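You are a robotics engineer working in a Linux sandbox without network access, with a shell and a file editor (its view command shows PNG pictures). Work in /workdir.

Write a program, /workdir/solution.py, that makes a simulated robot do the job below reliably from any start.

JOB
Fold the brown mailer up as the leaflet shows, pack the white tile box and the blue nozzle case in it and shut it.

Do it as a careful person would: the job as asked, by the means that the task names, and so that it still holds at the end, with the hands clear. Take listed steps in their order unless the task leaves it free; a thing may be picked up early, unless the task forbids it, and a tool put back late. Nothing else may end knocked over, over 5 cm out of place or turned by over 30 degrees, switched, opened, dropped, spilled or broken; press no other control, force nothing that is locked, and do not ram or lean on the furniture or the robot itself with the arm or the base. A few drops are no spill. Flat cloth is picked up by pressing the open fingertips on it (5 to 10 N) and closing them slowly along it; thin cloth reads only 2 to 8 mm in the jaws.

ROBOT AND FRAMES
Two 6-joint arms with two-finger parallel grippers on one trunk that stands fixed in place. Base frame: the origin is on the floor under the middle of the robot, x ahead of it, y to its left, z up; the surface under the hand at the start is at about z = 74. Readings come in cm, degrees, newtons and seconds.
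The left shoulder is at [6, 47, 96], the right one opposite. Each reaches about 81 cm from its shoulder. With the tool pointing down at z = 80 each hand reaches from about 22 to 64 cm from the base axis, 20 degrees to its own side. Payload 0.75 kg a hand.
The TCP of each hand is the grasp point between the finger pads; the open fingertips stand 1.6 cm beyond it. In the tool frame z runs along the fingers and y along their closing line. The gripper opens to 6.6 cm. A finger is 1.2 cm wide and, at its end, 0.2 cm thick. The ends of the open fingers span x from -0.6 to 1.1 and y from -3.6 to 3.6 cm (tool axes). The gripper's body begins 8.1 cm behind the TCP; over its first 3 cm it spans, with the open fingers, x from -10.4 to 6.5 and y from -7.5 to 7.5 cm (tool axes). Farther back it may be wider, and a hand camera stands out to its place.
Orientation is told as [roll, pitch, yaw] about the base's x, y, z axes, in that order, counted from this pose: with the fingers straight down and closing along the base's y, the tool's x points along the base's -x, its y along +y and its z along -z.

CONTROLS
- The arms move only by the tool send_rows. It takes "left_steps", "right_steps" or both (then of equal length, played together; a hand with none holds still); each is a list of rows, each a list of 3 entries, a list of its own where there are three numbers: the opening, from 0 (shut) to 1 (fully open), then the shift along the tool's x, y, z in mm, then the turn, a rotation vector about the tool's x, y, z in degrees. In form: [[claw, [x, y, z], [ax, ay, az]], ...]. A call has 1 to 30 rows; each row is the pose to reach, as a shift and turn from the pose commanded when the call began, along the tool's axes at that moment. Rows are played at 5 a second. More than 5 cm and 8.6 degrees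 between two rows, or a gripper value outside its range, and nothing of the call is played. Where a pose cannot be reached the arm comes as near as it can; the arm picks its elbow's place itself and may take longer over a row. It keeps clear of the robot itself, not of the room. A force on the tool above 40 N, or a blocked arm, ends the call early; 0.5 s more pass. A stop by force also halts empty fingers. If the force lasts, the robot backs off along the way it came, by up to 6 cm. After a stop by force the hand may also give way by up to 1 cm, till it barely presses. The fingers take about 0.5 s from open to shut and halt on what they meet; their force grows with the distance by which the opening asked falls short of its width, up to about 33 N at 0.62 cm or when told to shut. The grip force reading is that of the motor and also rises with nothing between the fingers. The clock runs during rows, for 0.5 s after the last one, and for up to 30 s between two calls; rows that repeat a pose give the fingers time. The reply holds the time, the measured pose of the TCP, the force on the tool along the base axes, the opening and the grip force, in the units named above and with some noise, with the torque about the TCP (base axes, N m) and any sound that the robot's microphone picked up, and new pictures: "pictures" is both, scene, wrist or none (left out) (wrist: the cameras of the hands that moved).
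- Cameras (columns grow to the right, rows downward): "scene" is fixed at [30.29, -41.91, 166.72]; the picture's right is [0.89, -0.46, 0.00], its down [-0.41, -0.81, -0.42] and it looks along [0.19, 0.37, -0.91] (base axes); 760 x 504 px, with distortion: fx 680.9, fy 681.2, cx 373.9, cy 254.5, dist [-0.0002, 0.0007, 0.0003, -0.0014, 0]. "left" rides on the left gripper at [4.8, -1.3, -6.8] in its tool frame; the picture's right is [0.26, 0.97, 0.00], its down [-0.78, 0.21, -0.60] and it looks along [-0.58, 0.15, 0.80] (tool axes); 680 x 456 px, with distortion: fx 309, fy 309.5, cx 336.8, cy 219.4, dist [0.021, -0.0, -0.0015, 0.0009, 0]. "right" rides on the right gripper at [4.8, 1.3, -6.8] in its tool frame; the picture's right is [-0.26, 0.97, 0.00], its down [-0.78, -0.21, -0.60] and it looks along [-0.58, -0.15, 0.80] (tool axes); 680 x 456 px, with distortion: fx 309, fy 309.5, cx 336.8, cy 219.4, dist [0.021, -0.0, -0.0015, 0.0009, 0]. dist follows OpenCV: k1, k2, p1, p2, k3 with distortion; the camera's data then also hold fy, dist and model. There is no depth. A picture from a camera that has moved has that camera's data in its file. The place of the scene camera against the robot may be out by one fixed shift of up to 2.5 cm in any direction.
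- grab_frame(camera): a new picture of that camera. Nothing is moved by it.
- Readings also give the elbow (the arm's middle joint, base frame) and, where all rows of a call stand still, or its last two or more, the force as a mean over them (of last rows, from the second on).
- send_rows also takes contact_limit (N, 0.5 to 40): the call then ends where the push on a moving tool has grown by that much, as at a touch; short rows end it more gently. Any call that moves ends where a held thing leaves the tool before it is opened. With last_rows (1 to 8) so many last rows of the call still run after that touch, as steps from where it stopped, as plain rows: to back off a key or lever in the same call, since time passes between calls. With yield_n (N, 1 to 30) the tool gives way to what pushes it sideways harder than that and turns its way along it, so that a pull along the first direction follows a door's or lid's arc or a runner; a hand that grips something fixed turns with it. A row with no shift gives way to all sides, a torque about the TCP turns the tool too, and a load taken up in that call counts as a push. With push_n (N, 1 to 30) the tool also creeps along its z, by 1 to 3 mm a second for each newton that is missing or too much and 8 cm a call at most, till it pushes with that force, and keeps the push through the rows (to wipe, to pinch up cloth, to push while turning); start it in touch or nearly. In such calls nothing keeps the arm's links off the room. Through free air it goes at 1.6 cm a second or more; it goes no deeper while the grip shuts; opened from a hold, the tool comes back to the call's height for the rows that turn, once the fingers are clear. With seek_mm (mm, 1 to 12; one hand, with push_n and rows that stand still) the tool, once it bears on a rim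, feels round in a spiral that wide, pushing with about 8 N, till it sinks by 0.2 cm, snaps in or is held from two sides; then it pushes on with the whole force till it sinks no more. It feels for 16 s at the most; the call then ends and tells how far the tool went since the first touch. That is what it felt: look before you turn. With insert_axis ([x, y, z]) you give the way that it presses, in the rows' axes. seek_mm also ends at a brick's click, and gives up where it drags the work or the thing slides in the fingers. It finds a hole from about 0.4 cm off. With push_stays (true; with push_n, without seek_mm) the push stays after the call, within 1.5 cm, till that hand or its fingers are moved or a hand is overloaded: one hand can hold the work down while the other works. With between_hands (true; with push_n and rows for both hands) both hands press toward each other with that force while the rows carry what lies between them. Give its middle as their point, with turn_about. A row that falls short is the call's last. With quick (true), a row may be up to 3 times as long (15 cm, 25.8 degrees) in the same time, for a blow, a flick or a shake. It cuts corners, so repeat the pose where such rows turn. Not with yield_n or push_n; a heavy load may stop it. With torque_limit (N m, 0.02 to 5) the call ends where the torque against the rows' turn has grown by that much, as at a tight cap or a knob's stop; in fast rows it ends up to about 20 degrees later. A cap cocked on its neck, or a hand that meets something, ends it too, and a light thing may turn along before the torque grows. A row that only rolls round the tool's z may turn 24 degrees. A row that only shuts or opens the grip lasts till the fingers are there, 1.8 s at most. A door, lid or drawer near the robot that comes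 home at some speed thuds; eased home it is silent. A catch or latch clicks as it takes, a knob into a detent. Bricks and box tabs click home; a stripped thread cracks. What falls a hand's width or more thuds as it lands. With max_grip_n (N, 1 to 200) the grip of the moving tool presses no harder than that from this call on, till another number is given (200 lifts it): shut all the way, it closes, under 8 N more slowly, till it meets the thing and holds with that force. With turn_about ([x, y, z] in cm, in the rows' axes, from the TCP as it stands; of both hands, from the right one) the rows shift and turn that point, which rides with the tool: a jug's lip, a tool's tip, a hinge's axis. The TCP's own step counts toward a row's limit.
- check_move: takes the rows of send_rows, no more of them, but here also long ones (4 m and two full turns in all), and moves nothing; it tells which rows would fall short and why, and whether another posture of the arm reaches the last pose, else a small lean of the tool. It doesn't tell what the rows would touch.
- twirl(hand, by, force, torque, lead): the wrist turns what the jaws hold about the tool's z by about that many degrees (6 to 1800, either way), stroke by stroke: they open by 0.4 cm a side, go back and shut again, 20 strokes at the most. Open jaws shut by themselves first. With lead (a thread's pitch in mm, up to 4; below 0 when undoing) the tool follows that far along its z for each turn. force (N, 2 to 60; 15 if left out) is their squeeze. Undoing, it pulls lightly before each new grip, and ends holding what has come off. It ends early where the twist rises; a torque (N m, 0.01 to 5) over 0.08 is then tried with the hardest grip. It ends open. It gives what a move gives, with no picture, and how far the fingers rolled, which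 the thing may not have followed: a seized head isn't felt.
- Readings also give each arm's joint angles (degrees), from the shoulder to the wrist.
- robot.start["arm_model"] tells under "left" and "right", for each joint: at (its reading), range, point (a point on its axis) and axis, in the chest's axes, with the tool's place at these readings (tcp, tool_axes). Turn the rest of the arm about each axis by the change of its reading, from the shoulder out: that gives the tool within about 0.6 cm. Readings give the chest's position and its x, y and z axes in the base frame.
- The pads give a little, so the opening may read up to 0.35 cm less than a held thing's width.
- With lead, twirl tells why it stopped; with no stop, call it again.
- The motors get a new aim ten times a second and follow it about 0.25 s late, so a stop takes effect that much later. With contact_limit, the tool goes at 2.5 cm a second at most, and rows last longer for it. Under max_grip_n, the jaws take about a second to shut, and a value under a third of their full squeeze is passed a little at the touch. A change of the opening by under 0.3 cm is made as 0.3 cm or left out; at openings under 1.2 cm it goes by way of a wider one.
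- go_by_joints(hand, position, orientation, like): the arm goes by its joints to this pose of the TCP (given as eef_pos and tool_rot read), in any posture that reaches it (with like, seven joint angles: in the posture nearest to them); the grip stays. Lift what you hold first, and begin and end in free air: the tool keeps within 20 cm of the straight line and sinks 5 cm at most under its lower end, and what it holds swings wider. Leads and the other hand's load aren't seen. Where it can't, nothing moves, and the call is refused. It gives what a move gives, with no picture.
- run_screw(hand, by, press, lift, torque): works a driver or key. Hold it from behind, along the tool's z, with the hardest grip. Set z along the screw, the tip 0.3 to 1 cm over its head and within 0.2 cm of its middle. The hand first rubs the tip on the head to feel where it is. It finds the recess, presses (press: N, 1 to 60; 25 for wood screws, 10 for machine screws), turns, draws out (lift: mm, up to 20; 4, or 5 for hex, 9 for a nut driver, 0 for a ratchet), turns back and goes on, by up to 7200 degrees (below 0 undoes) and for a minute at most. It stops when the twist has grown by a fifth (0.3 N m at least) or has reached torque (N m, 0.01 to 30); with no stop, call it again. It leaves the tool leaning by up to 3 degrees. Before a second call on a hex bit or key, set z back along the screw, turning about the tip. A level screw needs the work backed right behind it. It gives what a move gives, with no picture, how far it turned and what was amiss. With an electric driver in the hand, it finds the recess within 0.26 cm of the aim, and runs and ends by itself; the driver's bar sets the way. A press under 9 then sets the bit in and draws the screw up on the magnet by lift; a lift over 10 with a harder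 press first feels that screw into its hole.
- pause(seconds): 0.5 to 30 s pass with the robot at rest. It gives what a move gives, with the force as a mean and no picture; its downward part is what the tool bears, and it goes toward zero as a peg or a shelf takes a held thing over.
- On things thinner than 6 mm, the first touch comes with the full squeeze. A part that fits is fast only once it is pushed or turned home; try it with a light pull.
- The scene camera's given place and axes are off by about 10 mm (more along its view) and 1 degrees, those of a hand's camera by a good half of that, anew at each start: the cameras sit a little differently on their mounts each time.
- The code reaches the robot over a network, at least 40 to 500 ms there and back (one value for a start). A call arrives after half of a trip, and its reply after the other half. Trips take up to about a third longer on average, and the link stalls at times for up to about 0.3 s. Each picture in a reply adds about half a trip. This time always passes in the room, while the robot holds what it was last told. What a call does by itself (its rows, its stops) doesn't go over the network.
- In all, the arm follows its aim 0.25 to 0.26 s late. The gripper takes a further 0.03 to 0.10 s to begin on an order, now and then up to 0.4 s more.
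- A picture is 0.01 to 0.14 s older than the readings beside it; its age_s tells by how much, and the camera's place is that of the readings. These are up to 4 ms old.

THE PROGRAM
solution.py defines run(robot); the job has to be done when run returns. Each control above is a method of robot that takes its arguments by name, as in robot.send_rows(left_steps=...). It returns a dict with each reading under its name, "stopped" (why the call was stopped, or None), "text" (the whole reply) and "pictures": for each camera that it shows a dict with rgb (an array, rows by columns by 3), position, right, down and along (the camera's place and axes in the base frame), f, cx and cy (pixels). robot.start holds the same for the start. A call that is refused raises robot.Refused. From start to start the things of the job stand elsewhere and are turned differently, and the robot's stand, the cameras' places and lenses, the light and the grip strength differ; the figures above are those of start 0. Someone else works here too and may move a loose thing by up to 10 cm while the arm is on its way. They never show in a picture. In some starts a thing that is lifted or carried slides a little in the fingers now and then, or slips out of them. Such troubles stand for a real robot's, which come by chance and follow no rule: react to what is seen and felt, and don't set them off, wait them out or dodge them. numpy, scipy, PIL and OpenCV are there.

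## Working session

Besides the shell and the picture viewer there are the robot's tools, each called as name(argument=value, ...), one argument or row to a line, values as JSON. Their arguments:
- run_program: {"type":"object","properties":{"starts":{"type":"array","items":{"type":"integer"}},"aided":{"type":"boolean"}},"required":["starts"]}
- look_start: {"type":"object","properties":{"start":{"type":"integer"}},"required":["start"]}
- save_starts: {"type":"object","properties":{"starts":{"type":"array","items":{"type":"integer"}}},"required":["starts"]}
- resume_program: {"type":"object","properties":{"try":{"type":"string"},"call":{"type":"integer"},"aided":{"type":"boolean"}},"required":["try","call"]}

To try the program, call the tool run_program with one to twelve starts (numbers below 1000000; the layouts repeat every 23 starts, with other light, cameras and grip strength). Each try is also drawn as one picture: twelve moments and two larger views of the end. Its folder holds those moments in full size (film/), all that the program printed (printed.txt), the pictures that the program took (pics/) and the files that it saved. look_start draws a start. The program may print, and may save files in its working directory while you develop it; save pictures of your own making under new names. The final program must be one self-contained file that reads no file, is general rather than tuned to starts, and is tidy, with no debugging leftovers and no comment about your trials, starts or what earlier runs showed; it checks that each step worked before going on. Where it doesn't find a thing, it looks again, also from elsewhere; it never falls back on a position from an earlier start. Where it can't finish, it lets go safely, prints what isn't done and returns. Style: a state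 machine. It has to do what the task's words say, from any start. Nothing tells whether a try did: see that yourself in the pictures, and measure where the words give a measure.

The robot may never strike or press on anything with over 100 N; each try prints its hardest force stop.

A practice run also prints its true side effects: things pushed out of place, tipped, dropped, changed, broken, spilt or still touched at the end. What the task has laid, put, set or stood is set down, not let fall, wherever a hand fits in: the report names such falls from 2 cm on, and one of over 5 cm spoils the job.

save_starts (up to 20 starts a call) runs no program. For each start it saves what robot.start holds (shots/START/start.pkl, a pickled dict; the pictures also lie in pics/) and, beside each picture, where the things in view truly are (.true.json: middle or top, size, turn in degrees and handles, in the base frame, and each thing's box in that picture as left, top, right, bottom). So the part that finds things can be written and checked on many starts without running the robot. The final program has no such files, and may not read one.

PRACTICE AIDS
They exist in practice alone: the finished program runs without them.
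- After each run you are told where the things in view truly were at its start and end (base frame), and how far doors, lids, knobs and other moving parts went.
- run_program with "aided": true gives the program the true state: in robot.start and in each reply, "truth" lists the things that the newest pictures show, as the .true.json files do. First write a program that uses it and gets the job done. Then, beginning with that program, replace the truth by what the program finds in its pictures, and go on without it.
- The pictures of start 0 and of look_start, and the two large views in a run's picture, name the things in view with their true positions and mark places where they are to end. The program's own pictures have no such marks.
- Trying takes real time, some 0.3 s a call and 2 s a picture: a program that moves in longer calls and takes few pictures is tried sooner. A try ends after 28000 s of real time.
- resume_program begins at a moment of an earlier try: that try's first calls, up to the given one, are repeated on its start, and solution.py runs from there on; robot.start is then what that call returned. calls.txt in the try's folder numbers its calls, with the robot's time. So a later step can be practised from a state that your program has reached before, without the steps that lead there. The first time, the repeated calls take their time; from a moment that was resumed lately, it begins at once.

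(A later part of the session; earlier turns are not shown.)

```bash
cd /workdir && cat src/d_cameras.py
```

```text
# ------------------------------------------------------------------ things

Thing = namedtuple("Thing", "name length width height")
Place = namedtuple("Place", "p yaw")
TILES, NOZZLES = Thing("tile box", 7, 4.5, 1.7), Thing("nozzle case", 6, 4, 1.8)


def find_thing(thing, view, middle, reach, base):
    """Places within reach of a point where the thing is seen lying at this height, nearest first.

    The tile box is known by the green stripe beside its print, the nozzle case by its label in a blue frame."""
    step = .1 if reach > 15 else .05
    plane = grid(middle, reach + 4, step, base + thing.height)
    if thing is TILES:
        mark, size = view.at(view.green, plane) > .14, (7, .87)
    else:
        mark, size = view.at(view.brown, plane) < -1.1, (4.85, 2.85)
    outlines, nesting = cv2.findContours(mark.astype(np.uint8), cv2.RETR_CCOMP, cv2.CHAIN_APPROX_SIMPLE)
    places = []
    for i, outline in enumerate(outlines):
        a, b, c, _ = plane[0, 0] * [1, 1, 0] + np.c_[cv2.boxPoints(cv2.minAreaRect(outline))[:, ::-1] * step, [0] * 4]
        long, short = sorted((b - a, c - b), key=norm, reverse=True)
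        is_hole, filled = nesting[0, i, 3] >= 0, cv2.contourArea(outline) * step ** 2 > .6 * size[0] * size[1]
        off_size = max(abs(norm(long) - size[0]), abs(norm(short) - size[1]))
        if is_hole != (thing is NOZZLES) or not filled or off_size > .6:
            continue
        p, along = (a + c) / 2 + base * EZ, unit(long)
        if thing is TILES:
            across = np.cross(EZ, along)
            band = p + thing.height * EZ + np.linspace(-2.8, 2.8, 57)[:, None, None] * along
            ink = [np.abs(np.diff(view.at(view.light, band + np.linspace(.9, 3.3, 13)[:, None] * s * across), axis=0))
                   for s in (1, -1)]
            left, right = map(np.median, ink)
            if max(left, right) < 2 * min(left, right):
                continue
            p = p + across * (thing.width - size[1]) / 2 * np.sign(left - right)
        if norm((p - middle)[:2]) < reach:
            places.append(Place(p, heading(along)))
    return sorted(places, key=lambda place: norm(place.p - middle))


# ----------------------------------------------------------------- cameras

# A camera's pose as it follows from the flat blank, had that lain exactly where it was thought to lie.
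Sighting = namedtuple("Sighting", "camera joints blank position axes weight")
ARM_DOUBT = np.r_[[1.5] * 3, [2.5] * 3, [.6] * 3, [.7] * 3, [.5] * 3, [.7] * 3]
SCENE_DOUBT = vec(1.3, 1.3, 1.8, 1, 1, 1)


def camera_pose(picture):
    axes = np.stack([picture[name] for name in ("right", "down", "along")], 1)
    return np.array(picture["position"], float), Rotation.from_matrix(axes).as_matrix()


class Cameras:
    """Takes views, and calibrates cameras and arms against the flat blank."""

    def __init__(self, rig):
        pictures = rig.robot.start["pictures"]
        self.rig = rig
        self.scene, self.scene_errors = camera_pose(pictures["scene"]), np.zeros(6)
        self.mounts = {}
        for hand, arm in rig.arms.items():
            (p, R), (position, axes) = arm.chain(arm.measured)[:2], camera_pose(pictures[hand])
            self.mounts[hand] = R.T @ (position - p), R.T @ axes
        self.sightings, self.blanks = [], []

    def pose(self, camera, joints, errors=None):
        if camera == "scene":
            e = self.scene_errors if errors is None else errors
            return self.scene[0] + e[:3], rot(e[3:]) @ self.scene[1]
        arm, (shift, turn) = self.rig.arms[camera], self.mounts[camera]
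        e = arm.errors if errors is None else errors
        p, R = arm.true_tcp(joints, e)
        return p + R @ (shift + e[6:9]), R @ rot(e[9:12]) @ turn

    def view(self, camera):
        picture = self.rig.call("grab_frame", camera=camera)["pictures"][camera]
        joints, play = None, vec(.02, .02, .02, .02, .02, .02)
        if camera != "scene":
            arm, (shift, turn), (position, axes) = self.rig.arms[camera], self.mounts[camera], camera_pose(picture)
            joints = arm.invert(position - axes @ turn.T @ shift, axes @ turn.T, arm.measured)[0]
            play = vec(.1, .1, .1, .3, .3, .3) * (1 + norm(arm.force) / 4)
        view = View(picture, *self.pose(camera, joints), play)
        view.camera, view.joints = camera, joints
        return view

    def key(self, hand, R, target, distance):
        """The key from which a hand's camera sees a point just beyond the fingers."""
        shift, turn = self.mounts[hand]
        return Key(target - distance * R @ turn @ vec(0, -sin(10), cos(10)) + R @ (TIP * EZ - shift), R, 1)

    def start_series(self, mailer):
        """The sightings that follow are of the blank lying still about here."""
        self.blanks.append(vec(*mailer.origin[:2], mailer.yaw))

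    def sight(self, view):
        """Note how a view shows the flat blank. Tells whether it does so well."""
        x, y, yaw = self.blanks[-1]
        blank = Mailer(vec(x, y, TABLE), yaw)
        share = blank.search(view, 7, 6)
        view.play = vec(3, 3, 3, 5, 5, 5)
        change, information = blank.adjust([view], np.full(6, 1e-3))
        view = view.moved(change[-6:])
        if share < .15 or blank.misfit(view) > 5:
            return False
        floor = vec(.05, .05, .05, .15, .15, .15) * (.1 if view.camera == "scene" else 1)
        spread = np.linalg.inv(information)[-6:, -6:] + np.diag(floor ** 2)
        weight = np.linalg.cholesky(np.linalg.inv(spread)).T @ np.kron(np.eye(2), blank.axes)
        self.sightings.append(Sighting(view.camera, view.joints, len(self.blanks) - 1,
                                       blank.axes.T @ (view.position - blank.origin), blank.axes.T @ view.axes, weight))
        return True

    def calibrate(self):
        """Fit the errors of arms and cameras and the blank's poses to all sightings. Gives the blank as it lies."""
        parts = {"left": slice(0, 18), "right": slice(18, 36), "scene": slice(36, 42)}
        doubt = np.r_[ARM_DOUBT, ARM_DOUBT, SCENE_DOUBT]

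        def misses(x):
            rows = []
            for s in self.sightings:
                (p, R), blank = self.pose(s.camera, s.joints, x[parts[s.camera]]), x[42:].reshape(-1, 3)[s.blank]
                back, origin = rot(-blank[2] * EZ), vec(*blank[:2], TABLE)
                rows.append(s.weight @ np.r_[back @ (p - origin) - s.position, rotvec(back @ R @ s.axes.T)])
            return np.array(rows)

        x = np.r_[self.rig.arms["left"].errors, self.rig.arms["right"].errors, self.scene_errors, np.ravel(self.blanks)]
        trust = np.ones((len(self.sightings), 1))
        for _ in range(3):
            x = least_squares(lambda x: np.r_[np.ravel(misses(x) * trust), x[:42] / doubt], x, max_nfev=3).x
            trust = (1 + np.mean(misses(x) ** 2, 1, keepdims=True) / 3) ** -.5
        for hand, arm in self.rig.arms.items():
            arm.errors = x[parts[hand]]
        self.scene_errors, self.blanks = x[parts["scene"]], list(x[42:].reshape(-1, 3))
        return Mailer(vec(*self.blanks[-1][:2], TABLE), self.blanks[-1][2])


class TableMap:
    """How far points lie from the table's edge and from anything that stands on it, the job's things aside."""

    MIDDLE, REACH, STEP = vec(45, 0), 70, .5

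    def __init__(self, scenes, blank, places):
        ground = grid(self.MIDDLE, self.REACH, self.STEP, TABLE)
        bare = scenes[0].at(cv2.dilate(scenes[0].silhouette(blank.polygons()), disc(4)), ground) > .5
        for view in scenes:
            even = cv2.morphologyEx(cv2.GaussianBlur(view.light, (0, 0), .7), cv2.MORPH_GRADIENT, disc(1)) < .05
            bare |= view.at(view.table & even, ground) > .7
        for place in places:
            bare |= np.linalg.norm(ground - place.p, axis=2) < 6
        bare = cv2.medianBlur(bare.astype(np.uint8), 3)
        pieces = cv2.connectedComponents(cv2.morphologyEx(bare, cv2.MORPH_OPEN, disc(2.5 / self.STEP)))[1]
        table = (pieces == pieces[self.cells(blank.origin)]).astype(np.uint8)
        inside, outside = (cv2.distanceTransform(mask, cv2.DIST_L2, 3) for mask in (table, 1 - table))
        self.distance = self.STEP * (inside - outside)

    def cells(self, points):
        index = np.round((points[..., :2] - self.MIDDLE + self.REACH) / self.STEP).astype(int)
        return tuple(np.clip(index, 0, round(2 * self.REACH / self.STEP)).T)

    def __call__(self, points):
        return self.distance[self.cells(points)]
```

```bash
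cd /workdir && cat src/e_bench.py
```

```text
# -------------------------------------------------------------------- keys
# Where a hand has to be to work on a panel, in the mailer's frame.

def leaning(angle, R):
    """Tool axes with the wrist swung toward the lid."""
    return rot(angle * EY) @ R


def wall_key(hand, angle=90, grip=0, press=0, height=3.7, tilt=0, y=4.8):
    """The fingers astride the front wall; a tilt raises the far side of the mailer."""
    s = SIDE[hand]
    edge, tilted = 8.33 * s * EY, rot(-s * tilt * EX)
    p = vec(-4.64, y * s, CARD / 2) + rot((angle - 90) * EY) @ (height * EZ)
    R = leaning(max(angle, 83) - 90, aim(hand, 0, 70, 180))
    return Key(edge + tilted @ (p - edge), tilted @ R, grip, -press * EZ)


def wing_pose(hand, back, lid, wing):
    return fold({"back": back, "lid": lid, hand + " wing": wing})[hand + " wing"]


def wing_key(hand, back, slope, wing, grip, force=ZERO, x=14.5, y=9):
    """The fingers astride a wing, from its tip. Slope is the lid's angle to the table."""
    R, t = wing_pose(hand, back, slope - back, wing)
    return Key(R @ vec(x, SIDE[hand] * y, CARD / 2) + t, tool(-SIDE[hand] * R[:, 1], -R[:, 0]), grip, force)


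def flap_key(hand, outer, top, inner, elevation, grip, along, gap=.1):
    """The upper finger against the outside of an inner side wall."""
    s = SIDE[hand]
    angles = {hand + " outer": outer, hand + " top": top, hand + " inner": inner}
    p = spot(angles, hand + " inner", 0, s * (15.1 + along), -gap)[0]
    return finger_key(p, aim(hand, 0, elevation, -90), grip, vec(0, -s * sin(elevation), cos(elevation)))


def outer_key(hand, outer, elevation, grip, gap=.1):
    """The lower finger against an outer side wall."""
    s = SIDE[hand]
    p = spot({hand + " outer": outer}, hand + " outer", 0, s * 11.2, -gap)[0]
    return finger_key(p, aim(hand, 0, elevation, -90), grip, vec(0, s * sin(elevation), -cos(elevation)))


def tuck_key(hand, lid, tuck, grip=0, force=ZERO, y=5.2):
    """The fingers astride the tuck flap, from its end."""
    R, t = fold({"back": 90, "lid": lid, "tuck": tuck})["tuck"]
    return pad_key(R @ vec(22.6, SIDE[hand] * y, CARD / 2) + t, tool(-SIDE[hand] * R[:, 1], R[:, 0]), grip, force)


def backstop_key(hand, gap=0, rise=0, push=0):
    """Two open fingers behind the back wall."""
    R = aim(hand, 0, 56, -90)
    R = rot(21 * R[:, 1] * np.sign(R[1, 1])) @ R
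    return Key(vec(4.8 + gap, .6 * SIDE[hand], 4 + rise) - R[:, 0], R, .8, -push * EX)


def guide_key(hand, lid, tuck, lean, grip, gap=0, force=ZERO):
    """The open hand over the lid's edge with its front finger on the tuck flap."""
    p = spot({"back": 90, "lid": lid, "tuck": tuck}, "tuck", 23.9, .8 * SIDE[hand], -gap)[0]
    return finger_key(p + .2 * EZ, leaning(-lean, aim(hand, 0, 66, 180)), grip, -EX, force)


def guide_force(lid, tuck):
    """The force on the tuck flap that balances the springs of both creases."""
    tuck_moment, lid_moment = (.25 * m for m in (min(tuck - 48, .415 * tuck + 7), .415 * lid + 7))
    across = max(0, tuck_moment / 4.2)
    along = (across * (4.2 + 8.95 * cos(tuck)) - lid_moment) / (8.95 * sin(tuck))
    a = lid + tuck
    return (across * vec(-cos(a), 0, -sin(a)) + along * vec(sin(a), 0, -cos(a))) * [.5, 1, .7]


def lid_key(hand, lid, lean, grip, press):
    """The open hand over the lid's edge with its rear finger on the lid."""
    p = spot({"back": 90, "lid": lid}, "lid", 14.85, .8 * SIDE[hand])[0]
    return finger_key(p + .2 * EZ, leaning(-lean, aim(hand, 0, 66, 180)), grip, EX, -press * EZ)


def thing_key(hand, place, height, grip, slant=0):
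    """The fingers astride a thing, in the base frame. Coming down at a slant keeps it in the camera's view."""
    turn = rot((wrap(place.yaw + 40 * SIDE[hand], 180) - 40 * SIDE[hand]) * EZ)
    return pad_key(place.p + height * turn @ vec(-slant, 0, 1), turn @ leaning(-10, tool(-EZ, -EX)), grip)


# ------------------------------------------------------------------- bench

GRASP_HEIGHT = .4
SLANT = .36
# A hand that takes a thing any nearer than this would meet the robot's trunk.
NEAREST_X = 26.5
# Where the hands wait, by turns, while the table is searched.
LOOKOUTS = ((28, 32), (44, 32), (34, 16))


class Bench(Rig):
    """Keeps track of the mailer and the things, and has the skills that several steps share."""

    def __init__(self, robot):
        super().__init__(robot)
        self.cameras = Cameras(self)
        self.mailer = None
        self.places = {}
        self.loads = {}
        self.workplace = None
        self.holder = None
        self.grip_frame = None

    # Looking

    def adopt(self, mailer):
        self.mailer, self.origin, self.axes = mailer, mailer.origin, mailer.axes

    def look(self, *hands, shift=.6, turn=3):
        """Update the mailer from the scene camera and these hands' cameras. Tells how far it has moved."""
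        views = [self.cameras.view(camera) for camera in ("scene", *hands)]
        known, creep = self.mailer, 3
        known.doubt = {crease: np.hypot(doubt, creep) if doubt > .1 else doubt for crease, doubt in known.doubt.items()}
        seen = known.observe(views, shift, turn)
        if max(map(seen.misfit, views)) > 6:
            moved = copy.copy(known)
            moved.search(views[0], 14, 30)
            moved.doubt = {crease: max(doubt, 12) if doubt > .1 else doubt for crease, doubt in known.doubt.items()}
            seen = max(seen, moved.observe(views, 1, 4), key=lambda mailer: mailer.cover(views))
        require(seen.misfit(views[0]) < 40, "the mailer does not look as it should")
        seen.doubt = {crease: np.clip(doubt, 1, 8) if known.doubt[crease] > .1 else .01
                      for crease, doubt in seen.doubt.items()}
        self.adopt(seen)
        return norm(seen.origin - known.origin) + abs(wrap(seen.yaw - known.yaw)) / 6

    def vantage(self, hand, elevation=52):
        """The key from which a hand sees the mailer from the side."""
        return self.cameras.key(hand, aim(hand, 40, elevation, -90), vec(3, 2 * SIDE[hand], 4), 29)

    def inspect(self, *hands, elevation=52):
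        self.travel({hand: [self.vantage(hand, elevation)] for hand in hands})
        return self.look(*hands)

    def stand_back(self, x, y):
        self.travel({hand: [self.from_base(Key(vec(x, y * s, TABLE + 26), aim(hand, 0, 78, -90), 1))]
                     for hand, s in SIDE.items()})

    # Holding the mailer

    def pinch(self, hand, key, force=30):
        """Shut the fingers at a key, and make sure that there is card between them."""
        self.go({hand: [key]}, dwell=2, max_grip_n=force)
        require(self.arms[hand].width > .1, "the fingers missed the card")

    def press_base(self, hand, above, force=13):
        """Hold the mailer down with the shut fingertips, straight below a key."""
        key = above._replace(p=vec(*above.p[:2], CARD + max(0, -above.R[2, 0])))
        self.go({hand: [shifted(key, 3 * EZ)]}, step=3.5)
        self.go({hand: [shifted(key, .9 * EZ), key, key._replace(force=-force * EZ)]}, step=1.2)

    def braced(self, hand, keys):
        """Paths for both hands, with the other one bearing what this one pushes sideways."""
        still = self.key(OTHER[hand])
        bearing = [still._replace(force=vec(*-.9 * key.force[:2], still.force[2])) for key in keys]
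        return {hand: keys, OTHER[hand]: bearing}

    def held(self, *arguments, **options):
        """A wall key for the hand that holds the mailer, which goes by where it took hold."""
        key, (origin, axes) = wall_key(self.holder, *arguments, **options), self.grip_frame
        return self.from_base(key._replace(p=origin + axes @ key.p, R=axes @ key.R))

    def pinch_wall(self, hand, angle):
        self.pinch(hand, wall_key(hand, angle), 25)
        self.go({hand: [wall_key(hand, angle, press=4), wall_key(hand, press=10)]})
        self.mailer.expect("front", 90, 1)
        self.leave_wall()
        self.holder, self.grip_frame = hand, (self.origin, self.axes)

    def take_wall(self, hand):
        """Hold the mailer by its front wall with this hand alone, and slide it back if it has strayed."""
        if self.holder != hand:
            for _ in range(3):
                angle = np.clip(self.mailer["front"], 60, 90)
                self.travel({hand: [wall_key(hand, angle, .5, height=9.5)]})
                if self.look() < 1:
                    break
            astride = [wall_key(hand, angle, .5, height=8), wall_key(hand, angle, .5), wall_key(hand, angle, .2)]
            self.go({hand: astride}, step=1.5)
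            self.pinch_wall(hand, angle)
        if self.strayed() > 2:
            origin, axes = self.grip_frame
            turn = self.workplace.axes @ self.axes.T
            self.go({hand: [self.held(press=1)]})
            self.grip_frame = self.workplace.origin + turn @ (origin - self.origin), turn @ axes
            self.go({hand: [self.held(press=1), self.held(press=10)]}, turn=3)
            shift = self.workplace.origin - self.origin
            self.adopt(self.mailer.changed(np.r_[shift, rotvec(turn), np.zeros(len(CREASES))]))
            self.look()

    def leave_wall(self, angle=90):
        if self.holder:
            hand = self.holder
            self.go({hand: [self.held(angle), self.held(angle, .4)]}, dwell=2)
            self.go({hand: [self.held(angle, .4, height=8.5), self.held(angle, .4, height=10, y=10)]}, step=2)
            self.holder = None

    def strayed(self):
        return norm(self.origin - self.workplace.origin) + abs(wrap(self.mailer.yaw - self.workplace.yaw)) / 4

    def withdraw(self, hand):
        """Let go of whatever a hand holds and draw it out the way its fingers point."""
        arm = self.arms[hand]
        arm.goal, arm.force = arm.measured.copy(), ZERO
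        key = self.key(hand)._replace(grip=min(1, (arm.width + 1) / 6.6))
        back = -key.R[:, 2] * np.clip(20 - key.p[2], 0, 6)
        self.go({hand: [key]}, dwell=2)
        self.go({hand: [shifted(key, back), shifted(key, back + max(0, 12 - (key.p + back)[2]) * EZ)]}, step=1.5)

    # Handling the things

    def spot_thing(self, thing, cameras, middle, reach, base=TABLE):
        for camera in cameras:
            for place in find_thing(thing, self.cameras.view(camera), middle, reach, base):
                return place
        return None

    def find(self, *things):
        """Search the table for things, with the hands here and there."""
        self.places.update(dict.fromkeys(things))
        for lookout in LOOKOUTS:
            self.stand_back(*lookout)
            for view in map(self.cameras.view, ("scene", *SIDE)):
                for thing in things:
                    seen = find_thing(thing, view, vec(42, 0, TABLE), 62, TABLE)
                    self.places[thing] = self.places[thing] or next((at for at in seen if 15 < at.p[0] < 72), None)
                if all(map(self.places.get, things)):
                    return
        missing = " and ".join(f"the {thing.name}" for thing in things if not self.places[thing])
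        raise Trouble(f"{missing} cannot be seen")

    def reaches(self, hand, place):
        keys = (self.from_base(thing_key(hand, place, height, 1, SLANT)) for height in (0, 12))
        return place.p[0] > NEAREST_X and all(self.posture(hand, key) is not None for key in keys)

    def slide(self, hand, thing, keys):
        """Slide a thing along keys with the fingertips on top of it, unless it is no longer there."""
        place, force = self.places[thing], -4 * EZ + unit(keys[-1].p - keys[0].p)
        self.travel({hand: [shifted(keys[0], 8 * EZ)]})
        seen = self.spot_thing(thing, (hand, "scene"), place.p, 14, place.p[2])
        self.places[thing] = None
        if not seen or norm(seen.p - place.p) < 1.2:
            self.go({hand: [shifted(keys[0], 1.5 * EZ), keys[0]] + [key._replace(force=force) for key in keys]})
            self.lift(hand, 8 * EZ)

    def pull_away(self, hand, thing):
        """Slide a thing that lies too near the trunk out onto the table."""
        x, y, _ = self.places[thing].p
        R = leaning(25, tool(-EZ, -EX))
        self.slide(hand, thing, [self.from_base(pad_key(vec(x, y, TABLE + thing.height), R))
                                 for x in np.linspace(max(x, 18.5), NEAREST_X + 3, 4)])

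    def pull_nearer(self, hand, thing):
        """Slide a thing that lies too far off toward the shoulder; the farther out, the more the hand leans."""
        near = vec(*self.arms[hand].shoulder[:2], TABLE + thing.height)
        away = (self.places[thing].p - near) * [1, 1, 0]

        def key(distance):
            R = leaning(-np.interp(distance, (56, 64, 70, 75), (18, 26, 36, 52)), tool(-EZ, -EX))
            return self.from_base(pad_key(near + distance * unit(away), rot(heading(away) * EZ) @ R))

        self.slide(hand, thing, [key(d) for d in np.linspace(norm(away) - .5, min(norm(away) - 3.5, 55.5), 4)])

    def pick(self, thing):
        """Take a thing by its long sides, looking again on the way down. Gives the hand that holds it."""
        for _ in range(6):
            if not self.places[thing]:
                self.find(thing)
            place = self.places[thing]
            hand = "left" if place.p[1] > self.workplace.origin[1] else "right"
            if not self.reaches(hand, place):
                pull = self.pull_nearer if place.p[0] > NEAREST_X else self.pull_away
                pull(hand, thing)
                continue
            self.travel({hand: [self.from_base(thing_key(hand, place, 12, 1, SLANT))]})
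            for height, drift in ((6, 3), (3.5, 1), (GRASP_HEIGHT, 1)):
                seen = self.places[thing] = self.spot_thing(thing, (hand, "scene"), place.p, 14)
                if not seen or norm(seen.p - place.p) > drift or not self.reaches(hand, seen):
                    self.lift(hand, max(0, 12 - self.key(hand).p[2]) * EZ)
                    break
                place = seen
                key = self.from_base(thing_key(hand, place, height, 1, SLANT * (height > 1)))
                self.go({hand: [shifted(key, 2.5 * EZ), key]}, step=1.2 if height < 1 else 2)
                if height == 3.5:
                    self.settle(hand)
            else:
                self.places[thing], self.loads[hand] = None, (thing, place)
                require(self.at(hand)[2] < 1.2, f"a finger came down on the {thing.name}")
                self.go({hand: [key._replace(grip=0)]}, dwell=2, max_grip_n=12)
                self.check_grip(hand, thing)
                return hand
        raise Trouble(f"the {thing.name} could not be picked up")

    def put_back(self, hand):
        """If a hand still carries a thing, lower it where it was taken up."""
        if hand in self.loads:
            thing, place = self.loads.pop(hand)
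            self.check_grip(hand, thing)
            key, goal = self.key(hand), self.from_base(thing_key(hand, place, GRASP_HEIGHT, 0))
            height = 8.5 if abs(key.p[1]) < 20 else key.p[2]
            self.go({hand: [k._replace(p=vec(*k.p[:2], height)) for k in (key, goal)] + [goal]}, step=1.2, dwell=1)

    def check_grip(self, hand, thing):
        require(abs(self.arms[hand].width - thing.width) < .6, f"the {thing.name} is not in the hand")

    def set_down(self, hand, thing, key):
        """Lower a thing that hangs over its place, allowing for how it sits in the fingers."""
        self.check_grip(hand, thing)
        p, R = self.arms[hand].tip(self.arms[hand].measured)
        between = p + .45 * R[:, 0]
        seen = self.spot_thing(thing, (hand,), between, 3, between[2] - GRASP_HEIGHT)
        if seen:
            key = shifted(key, self.axes.T @ (between - seen.p) * [1, 1, 0])
        self.go({hand: [key._replace(p=vec(*key.p[:2], self.key(hand).p[2]))]})
        self.settle(hand)
        self.go({hand: [shifted(key, 1.5 * EZ)]}, step=1.5)
        self.go({hand: [key]}, step=.5, dwell=1)
        opened = key._replace(grip=(thing.width + .7) / 6.6)
        self.go({hand: [opened]}, dwell=2)
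        del self.loads[hand]
        self.go({hand: [shifted(opened, 11 * EZ)]}, step=2)
```

```bash
cd /workdir && sed -n 1,400p src/f_job.py
```

```text
# --------------------------------------------------------------------- job

class State(Enum):
    """The steps of the job in their order; each says what it is to achieve."""
    SURVEY = "find the mailer and the things"
    CLEAR = "make room for the folding"
    CENTRE = "slide the blank between the hands"
    CALIBRATE = "measure the hands against the blank"
    FRONT = "fold the front wall up"
    BACK = "fold the back wall up"
    RIGHT_EARS = "fold the right ears in"
    LEFT_EARS = "fold the left ears in"
    LEFT_SIDE = "fold and lock the left side wall"
    SQUARE = "set the back wall upright"
    RIGHT_SIDE = "fold and lock the right side wall"
    SEAT = "press both side walls home"
    PACK_TILES = "pack the tile box"
    PACK_NOZZLES = "pack the nozzle case"
    RIGHT_WING = "bend the lid's right wing"
    LEFT_WING = "bend the lid's left wing"
    TUCK = "bend the tuck flap"
    SHUT = "shut the lid"
    DONE = "leave the hands clear"


ATTEMPTS = 5
# The pose of the mailer that suits both arms best, and the room that the hands need low over the table around it.
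BEST_X = 36.1
HANDS_ROOM = ((-4, 9, 35), (9, 21, 25))
# Azimuth, elevation and roll of the hand for the calibration pictures.
FIRST_VIEWS = ((0, 80, -90), (30, 55, -90), (0, 55, -140), (0, 35, 180), (0, 70, 180), (0, 85, 0))
SECOND_VIEWS = ((0, 85, -40), (0, 50, -90), (45, 50, -90), (40, 50, -150), (0, 20, 180), (0, 55, 150), (0, 70, 180))
# Places on the blank where a fingertip can drag it.
DRAG_POINTS = [(x, y * s) for x, y in ((0, 5), (0, 11.5), (0, 18), (7.7, 5.5), (15, 4), (22, 2)) for s in (1, -1)]


class Job(Bench):
    """The state machine. A step raises Trouble where it has not worked, and is then tried anew."""

    def __init__(self, robot):
        super().__init__(robot)
        self.state = State.SURVEY
        self.attempts = Counter()
        self.clearance = None
        self.parked = {}

    def steps(self):
        """What each state does. A step may give the state to go to; else the next one follows."""
        return {
            State.SURVEY: self.survey,
            State.CLEAR: self.make_room,
            State.CENTRE: self.centre,
            State.CALIBRATE: self.refine_calibration,
            State.FRONT: lambda: self.raise_front("right"),
            State.BACK: lambda: self.raise_back("left"),
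            State.RIGHT_EARS: lambda: self.fold_ears("right"),
            State.LEFT_EARS: lambda: self.fold_ears("left"),
            State.LEFT_SIDE: lambda: self.fold_side("left"),
            State.SQUARE: lambda: self.square_back("left"),
            State.RIGHT_SIDE: lambda: self.fold_side("right"),
            State.SEAT: self.seat_sides,
            State.PACK_TILES: lambda: self.pack(TILES, 2.5),
            State.PACK_NOZZLES: lambda: self.pack(NOZZLES, -2.9),
            State.RIGHT_WING: lambda: self.fold_wing("right"),
            State.LEFT_WING: lambda: self.fold_wing("left"),
            State.TUCK: lambda: self.fold_tuck("left"),
            State.SHUT: lambda: self.shut("left"),
        }

    def run(self):
        order, steps = list(State), self.steps()
        while self.state is not State.DONE and self.attempts[self.state] < ATTEMPTS:
            self.attempts[self.state] += 1
            try:
                self.state = steps[self.state]() or order[order.index(self.state) + 1]
            except (Trouble, self.robot.Refused) as trouble:
                print(f"Could not {self.state.value}: {trouble}.")
                self.let_go()
        with suppress(Trouble, self.robot.Refused):
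            self.stand_back(*LOOKOUTS[0])
        if self.state is State.DONE:
            print("The mailer is folded, packed and shut.")
        else:
            print("Not done: " + "; ".join(state.value for state in order[order.index(self.state):-1]) + ".")

    def let_go(self):
        """Free both hands, the holding one last, and see how the mailer has been left."""
        for hand in sorted(SIDE, key=lambda hand: hand == self.holder):
            with suppress(Trouble, self.robot.Refused):
                self.put_back(hand)
            with suppress(Trouble, self.robot.Refused):
                self.withdraw(hand)
        self.holder = None
        if self.workplace:
            doubts = self.mailer.doubt
            doubts.update({crease: max(doubt, 15) for crease, doubt in doubts.items() if doubt > .1})
            with suppress(Trouble, self.robot.Refused):
                self.inspect(*SIDE)

    # Getting ready

    def survey(self):
        for lookout in LOOKOUTS:
            self.stand_back(*lookout)
            blank, scenes = Mailer(vec(36, 0, TABLE), 0), [self.cameras.view("scene")]
            if blank.search(scenes[0], 40, 180) > .4:
                break
        else:
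            raise Trouble("the mailer is not to be seen")
        self.cameras.start_series(blank)
        self.cameras.sight(scenes[0])
        for hand, s in SIDE.items():
            middle = blank.origin + 4 * blank.axes[:, 0]
            target = vec(np.clip(middle[0], 38, 42), s * np.clip(s * middle[1] + 5, -10, 22), TABLE)
            for angles in FIRST_VIEWS:
                key = self.from_base(self.cameras.key(hand, aim(hand, *angles), target, 26))
                if self.posture(hand, key) is not None:
                    self.travel({hand: [key]})
                    self.cameras.sight(self.cameras.view(hand))
            scenes.append(self.cameras.view("scene"))
            self.stand_back(*LOOKOUTS[hand == "right"])
        self.adopt(self.cameras.calibrate())
        scenes.append(self.cameras.view("scene"))
        for view in scenes:
            view.position, view.axes = scenes[-1].position, scenes[-1].axes
        self.find(TILES, NOZZLES)
        self.clearance = TableMap(scenes, self.mailer, self.places.values())
        self.workplace = self.choose_workplace()

    def choose_workplace(self):
        """The pose near the best one in which the base lies well on the table and the lid runs into nothing."""
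        def cost(blank):
            base, *_, lid, tuck = blank.polygons()[:5]
            want = np.r_[3 - self.clearance(base), .5 - self.clearance(np.vstack([lid, tuck]))]
            return 2 * max(0, want.max()) + abs(blank.origin[1])

        return min((Mailer(vec(BEST_X, y, TABLE), 0) for y in range(-3, 2)), key=cost)

    def on_the_way(self, share):
        """The blank after this share of its way to the workplace."""
        goal = self.workplace
        return Mailer(self.origin + share * (goal.origin - self.origin),
                      self.mailer.yaw + share * wrap(goal.yaw - self.mailer.yaw))

    def room_around(self, points):
        """How far points lie from where the blank will slide and the hands will work."""
        way = map(self.on_the_way, np.linspace(0, 1, 11))
        swept = np.vstack([POINTS[::3] @ blank.axes.T + blank.origin for blank in way])
        x, y, _ = ((points - self.workplace.origin) @ self.workplace.axes).T
        return np.min([cKDTree(swept).query(points)[0]]
                      + [np.max([near - x, x - far, np.abs(y) - side], 0) for near, far, side in HANDS_ROOM], 0)

    def make_room(self):
        if not all(self.places.values()):
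            self.find(TILES, NOZZLES)
        for _ in range(4):
            in_the_way = [thing for thing, place in self.places.items() if self.room_around(place.p[None])[0] < 4.5
                          and not (thing in self.parked and norm(place.p - self.parked[thing]) < 3)]
            if not in_the_way:
                return
            self.park(in_the_way[0])
            self.find(TILES, NOZZLES)
        raise Trouble("a thing keeps getting in the way")

    def park(self, thing):
        """Move a thing to the nearest spot where it is out of the way."""
        hand = self.pick(thing)
        key, start = self.key(hand), self.loads[hand][1]
        spots = grid(vec(44, SIDE[hand] * 30), 30, 2, TABLE).reshape(-1, 3)
        room = np.min([self.room_around(spots) - 5.5, self.clearance(spots) - 5.5]
                      + [np.linalg.norm(spots - place.p, axis=1) - 12 for place in self.places.values() if place], 0)
        merit = 8 * np.minimum(room, 0) + np.minimum(room, 2) - np.linalg.norm(spots - start.p, axis=1) / 4
        places = (Place(p, -25 * SIDE[hand]) for p in spots[np.argsort(-merit)] if 28 < p[0] < 57)
        place = next((place for place in places if self.reaches(hand, place)), None)
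        require(place, f"there is no room for the {thing.name}")
        goal = self.from_base(thing_key(hand, place, GRASP_HEIGHT, 0))
        self.go({hand: [shifted(key, 2.6 * EZ), shifted(goal, 2.6 * EZ)]}, step=1.5)
        self.set_down(hand, thing, goal)
        self.parked[thing] = place.p

    def plan_drag(self):
        """Where on the blank each hand presses, and what share of the way they can take it."""
        for share in (1, .6, .3):
            ends = [self.mailer, self.on_the_way(share)]
            usable = {hand: [point for point in DRAG_POINTS if all(self.can_drag(hand, blank, point) for blank in ends)]
                      for hand in SIDE}

            def merit(pair):
                left, right = vec(*pair[0], 0), vec(*pair[1], 0)
                apart = min((blank.axes @ (left - right))[1] for blank in ends)
                return min(apart, 22) - .3 * norm((left + right) / 2 - 2 * EX) if apart > 12 else -np.inf

            pairs = [(left, right) for left in usable["left"] for right in usable["right"]]
            if pairs and max(map(merit, pairs)) > -np.inf:
                return dict(zip(SIDE, max(pairs, key=merit))), share
        raise Trouble("the hands cannot both reach the blank")

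    def can_drag(self, hand, blank, point):
        p = blank.origin + blank.axes @ vec(*point, 0)
        return p[0] > 27 and self.posture(hand, self.drag_key(hand, blank, point, -2)) is not None

    def drag_key(self, hand, blank, point, height=0, force=ZERO):
        p = blank.origin + blank.axes @ vec(*point, CARD + height)
        return self.from_base(Key(p, aim(hand, 0, 68, 180), 0, force))

    def centre(self):
        for tolerance in (.8, .8, 1, 1.3, 1.6, 2, 2):
            if self.look(shift=1) > 3:
                return State.CLEAR
            if self.strayed() < tolerance:
                return None
            points, share = self.plan_drag()
            self.travel({hand: [self.drag_key(hand, self.mailer, points[hand], 5)] for hand in SIDE})
            if self.look() > 1.5:
                return State.CLEAR
            down = ((1, ZERO), (0, ZERO), (0, -6 * EZ))
            self.go({hand: [self.drag_key(hand, self.mailer, points[hand], *stage) for stage in down] for hand in SIDE},
                    step=1.2)
            way, paths = [self.on_the_way(u) for u in np.linspace(0, share, 5)], {}
            for hand, point in points.items():
                paths[hand] = [self.drag_key(hand, b, point, 0, -6 * EZ + 2 * unit(
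                    b.origin - a.origin + (b.axes - a.axes) @ vec(*point, 0))) for a, b in zip(way, way[1:])]
            self.go(paths, dwell=1)
            self.go({hand: [self.drag_key(hand, way[-1], points[hand], height) for height in (0, 5)] for hand in SIDE},
                    step=2)
            self.adopt(way[-1])
        raise Trouble("the blank does not stay where it is put")

    def refine_calibration(self):
        self.cameras.start_series(self.mailer)
        for angles in SECOND_VIEWS:
            self.travel({hand: [self.cameras.key(hand, aim(hand, *angles), vec(3, 11 * s, 0), 23)]
                         for hand, s in SIDE.items()})
            for hand in SIDE:
                self.cameras.sight(self.cameras.view(hand))
        self.travel({hand: [self.vantage(hand)] for hand in SIDE})
        for camera in ("scene", *SIDE):
            self.cameras.sight(self.cameras.view(camera))
        self.adopt(self.cameras.calibrate())

    # Front and back wall

    def raise_front(self, hand):
        """One hand holds the base down. The other lifts the wall's edge by friction, then gets under it."""
        other, s = OTHER[hand], SIDE[hand]
        prying = leaning(-10, aim(hand, 0, 70, 180))
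        # Friction holds only while the blank stands still, so the first hold is in line with the push.
        in_line = Key(vec(1.6, 4.2 * s, 5), leaning(16, aim(other, 0, 56, 180)), 0)
        aside = Key(vec(.8, -.5 * s, 4), aim(other, 0, 65, 180), 0)
        over_edge = Key(vec(-7.5, 8 * s, 5 + 6 * sin(self.mailer["front"])), prying, 1)
        flat = self.mailer["front"] < 5
        self.travel({other: [in_line if flat else aside], hand: [over_edge]})
        require(self.look() < 1, "the blank has been moved")
        if flat:
            if self.strayed() > 2.5:
                return State.CENTRE
            self.press_base(other, in_line)
            for depth in (-.1, .05, -.2):
                self.pry(hand, prying, 0, 33, depth)
                self.mailer.expect("front", 8, 6)
                self.look(hand)
                if self.mailer["front"] > 5:
                    break
            else:
                raise Trouble("its edge stays on the table")
            self.lift(other, 3 * EZ)
        self.press_base(other, aside)
        self.look(hand)
        self.pry(hand, prying, self.mailer["front"], 85)
        self.mailer.expect("front", 40, 25)
        self.go(self.braced(hand, [wall_key(hand, 86, .3, height=4.2), wall_key(hand, 88, .2)]), step=.4)
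        self.pinch_wall(hand, 88)
        self.lift(other, vec(0, -5 * s, 7))
        return None

    def pry(self, hand, R, start, end, depth=0):
        """Swing the front wall up with one pad pressed against its edge, aiming this deep into the table."""
        hinge, length = vec(-4.64, 4.8 * SIDE[hand], 0), 6.06
        beyond = min(1.3, 1.3 * length * sin(start))

        def outward(angle):
            return vec(-cos(angle), 0, sin(angle))

        def force(angle):
            lift = np.clip((angle - start - 4) / 4, 0, 2.5)
            return -np.interp(angle, (15, 60), (7, 3.2)) * outward(angle) + lift * outward(angle + 90)

        def key(angle, gap=0, rise=0, push=ZERO, grip=1):
            at = finger_key(hinge + length * outward(angle) + beyond * R[:, 2] + vec(-gap, 0, rise), R, grip, -EX, push)
            return shifted(at, max(0, finger_key(rise * EZ, R, grip, -EX).p[2] - at.p[2]) * EZ)

        self.go({hand: [key(start, .8, 2.5), key(start, .6, 1)]}, step=2)
        self.settle(hand)
        self.go({hand: [key(start, .5, rise) for rise in (.6, .3, -depth)]})
        self.go(self.braced(hand, [key(start, gap, -depth) for gap in (.25, 0)]
                            + [key(start, 0, -depth, share * force(start)) for share in (.25, .5, .75, 1)]))
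        angles = start + np.degrees(np.r_[.15:1.1:.15, 1.3:9:.3] / length)
        angles = angles[angles <= max(end, start + 2)]
        self.go(self.braced(hand, [key(a, push=force(a), grip=np.interp(a, (50, 85), (1, .5))) for a in angles]))
        if end < 80:
            last = angles[-1]
            self.go(self.braced(hand, [key(last, push=force(last) / 2), key(last), key(last, .5), key(last, 1.2)]))

    def wing_state(self, hand):
        return self.mailer["back"], self.mailer["back"] + self.mailer["lid"], self.mailer[hand + " wing"]

    def take_wing(self, hand, back, slope, wing):
        """Pinch a wing that stands off the table, tilting it to this angle. Tells where on it the fingers are."""
        def key(grip, y=9):
            return wing_key(hand, *self.wing_state(hand), grip, y=y)._replace(R=wing_key(hand, back, slope, wing, 0).R)

        self.travel({hand: [shifted(key(.6, 15), 2 * EZ)]})
        self.go({hand: [key(.6, 13.5), key(.6), key(.2)]}, step=1.5)
        self.pinch(hand, wing_key(hand, back, slope, wing, 0))
        return self.grip_on_wing(hand, back, slope, wing)

    def grip_on_wing(self, hand, back, slope, wing):
        R, t = wing_pose(hand, back, slope - back, wing)
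        x, y, _ = R.T @ (self.at(hand) - t)
        return {"x": x, "y": abs(y)}

    def raise_back(self, hand):
        """Draw the back wall well past upright by a wing of the lid, so that it stays up."""
        other, s = OTHER[hand], SIDE[hand]
        pressing = Key(vec(-2.7, 1.5 * s, 8), leaning(-10, aim(other, 0, 68, 180)), 0)
        flat = self.mailer["back"] < 12
        if flat:
            under = [finger_key(vec(15, s * y, z), wing_key(hand, 0, 0, 42, 0).R, .5, -EZ)
                     for y, z in ((14.5, 5), (14, .7), (10.3, .7))]
            self.take_wall(other)
            self.travel({hand: under[:2]})
            self.slip_under(hand, under[2], 10)
            self.go({other: [self.held(100, press=6), self.held(130, press=6)]}, dwell=1)
            self.go({other: [self.held(90, press=4), self.held(72), self.held(72, .35)]}, dwell=1)
            self.go({other: [self.held(72, .35, height=8), pressing]}, step=2)
            self.holder = None
            self.mailer.expect("front", 68, 4)
            self.mailer.expect(hand + " wing", 8, 4)
            self.mailer.expect("back", 2, 2)
            self.mailer.expect("lid", 0, 2)
            self.look()
        else:
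            self.travel({other: [shifted(pressing, 2 * EZ)]})
        # The pinch jerks the blank, so the other hand bears down hard only after it.
        self.press_base(other, pressing, 6)
        start = self.mailer["back"]
        if flat:
            self.go({hand: [wing_key(hand, 4, 4, 38, .4, x=13.8, y=8.2)]})
            self.pinch(hand, wing_key(hand, 3, 3, 38, 0, x=13.8, y=8.2), 33)
            grip = self.grip_on_wing(hand, 1, 3, 38)
        else:
            grip = self.take_wing(hand, *self.wing_state(hand)[:2], 34)
        require(grip["y"] < 10.2, "the fingers have not got far enough onto the wing")
        self.go({other: [self.key(other)._replace(force=-13 * EZ)]})

        def path(back):
            along, across = vec(cos(back), 0, sin(back)), vec(-sin(back), 0, cos(back))
            force = (np.interp(back, (3, 15, 40, 65, 110, 150), (0, 2, 2.5, 3.8, 4.2, 6)) * across
                     - np.interp(back, (6, 30), (0, 2.5)) * along)
            slope = np.interp(back, (0, 25, 45, 70, 120, 158), (0, 24, 34, 36, 44, 56))
            return wing_key(hand, back, slope, np.interp(back, (6, 45, 110, 158), (38, 30, 27, 30)), 0, force, **grip)

        for crease, angle, doubt in (("back", 45, 20), ("lid", -30, 15), (hand + " wing", 17, 5)):
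            self.mailer.expect(crease, angle, doubt)
        self.follow(hand, path, [angle for angle in (18, 35, 50, 65, 82, 99, 116, 134, 152) if angle > start + 5])
        rest = wing_key(hand, 80, 34, 25, 0, **grip)
        easing = [wing_key(hand, 125, 46, 27, 0, -2 * EZ, **grip), wing_key(hand, 100, 38, 25, 0, -EZ, **grip)]
        self.go(self.braced(hand, easing + [rest, rest._replace(grip=.4)]), step=1)
        self.go({hand: [wing_key(hand, 80, 34, 25, .4, x=13.8, y=14)]}, step=2)
        self.lift(other, 8 * EZ)
        self.mailer.expect("back", 68, 12)
        self.mailer.expect("lid", -44, 8)
        for side in SIDE:
            self.mailer.expect(side + " back ear", -14, 10)
        self.inspect(*SIDE)
        require(self.mailer["back"] > 56, "it has sprung back")

    def slip_under(self, hand, key, tilt):
        """The holding hand tips the mailer, so that the other can get a finger under its far side."""
        self.go({self.holder: [self.held(), self.held(tilt=tilt)]}, turn=3)
        self.go({hand: [key]})
        self.go({self.holder: [self.held(), self.held(88, press=13)]}, turn=3)

    def follow(self, hand, path, marks):
        """Go along a path from mark to mark, pushing the harder the more the hand trails."""
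        push = 0
        for mark in marks:
            key, ahead = path(mark), unit(path(mark + .5).p - path(mark - .5).p)
            for _ in range(3):
                self.go(self.braced(hand, [key._replace(force=key.force + push * ahead)]), step=.6)
                behind = self.lag(hand) @ ahead
                push = np.clip(push + 1.2 * behind, -2, 4)
                if behind < .7:
                    break

    # Ears and side walls

    def fold_ears(self, hand):
```

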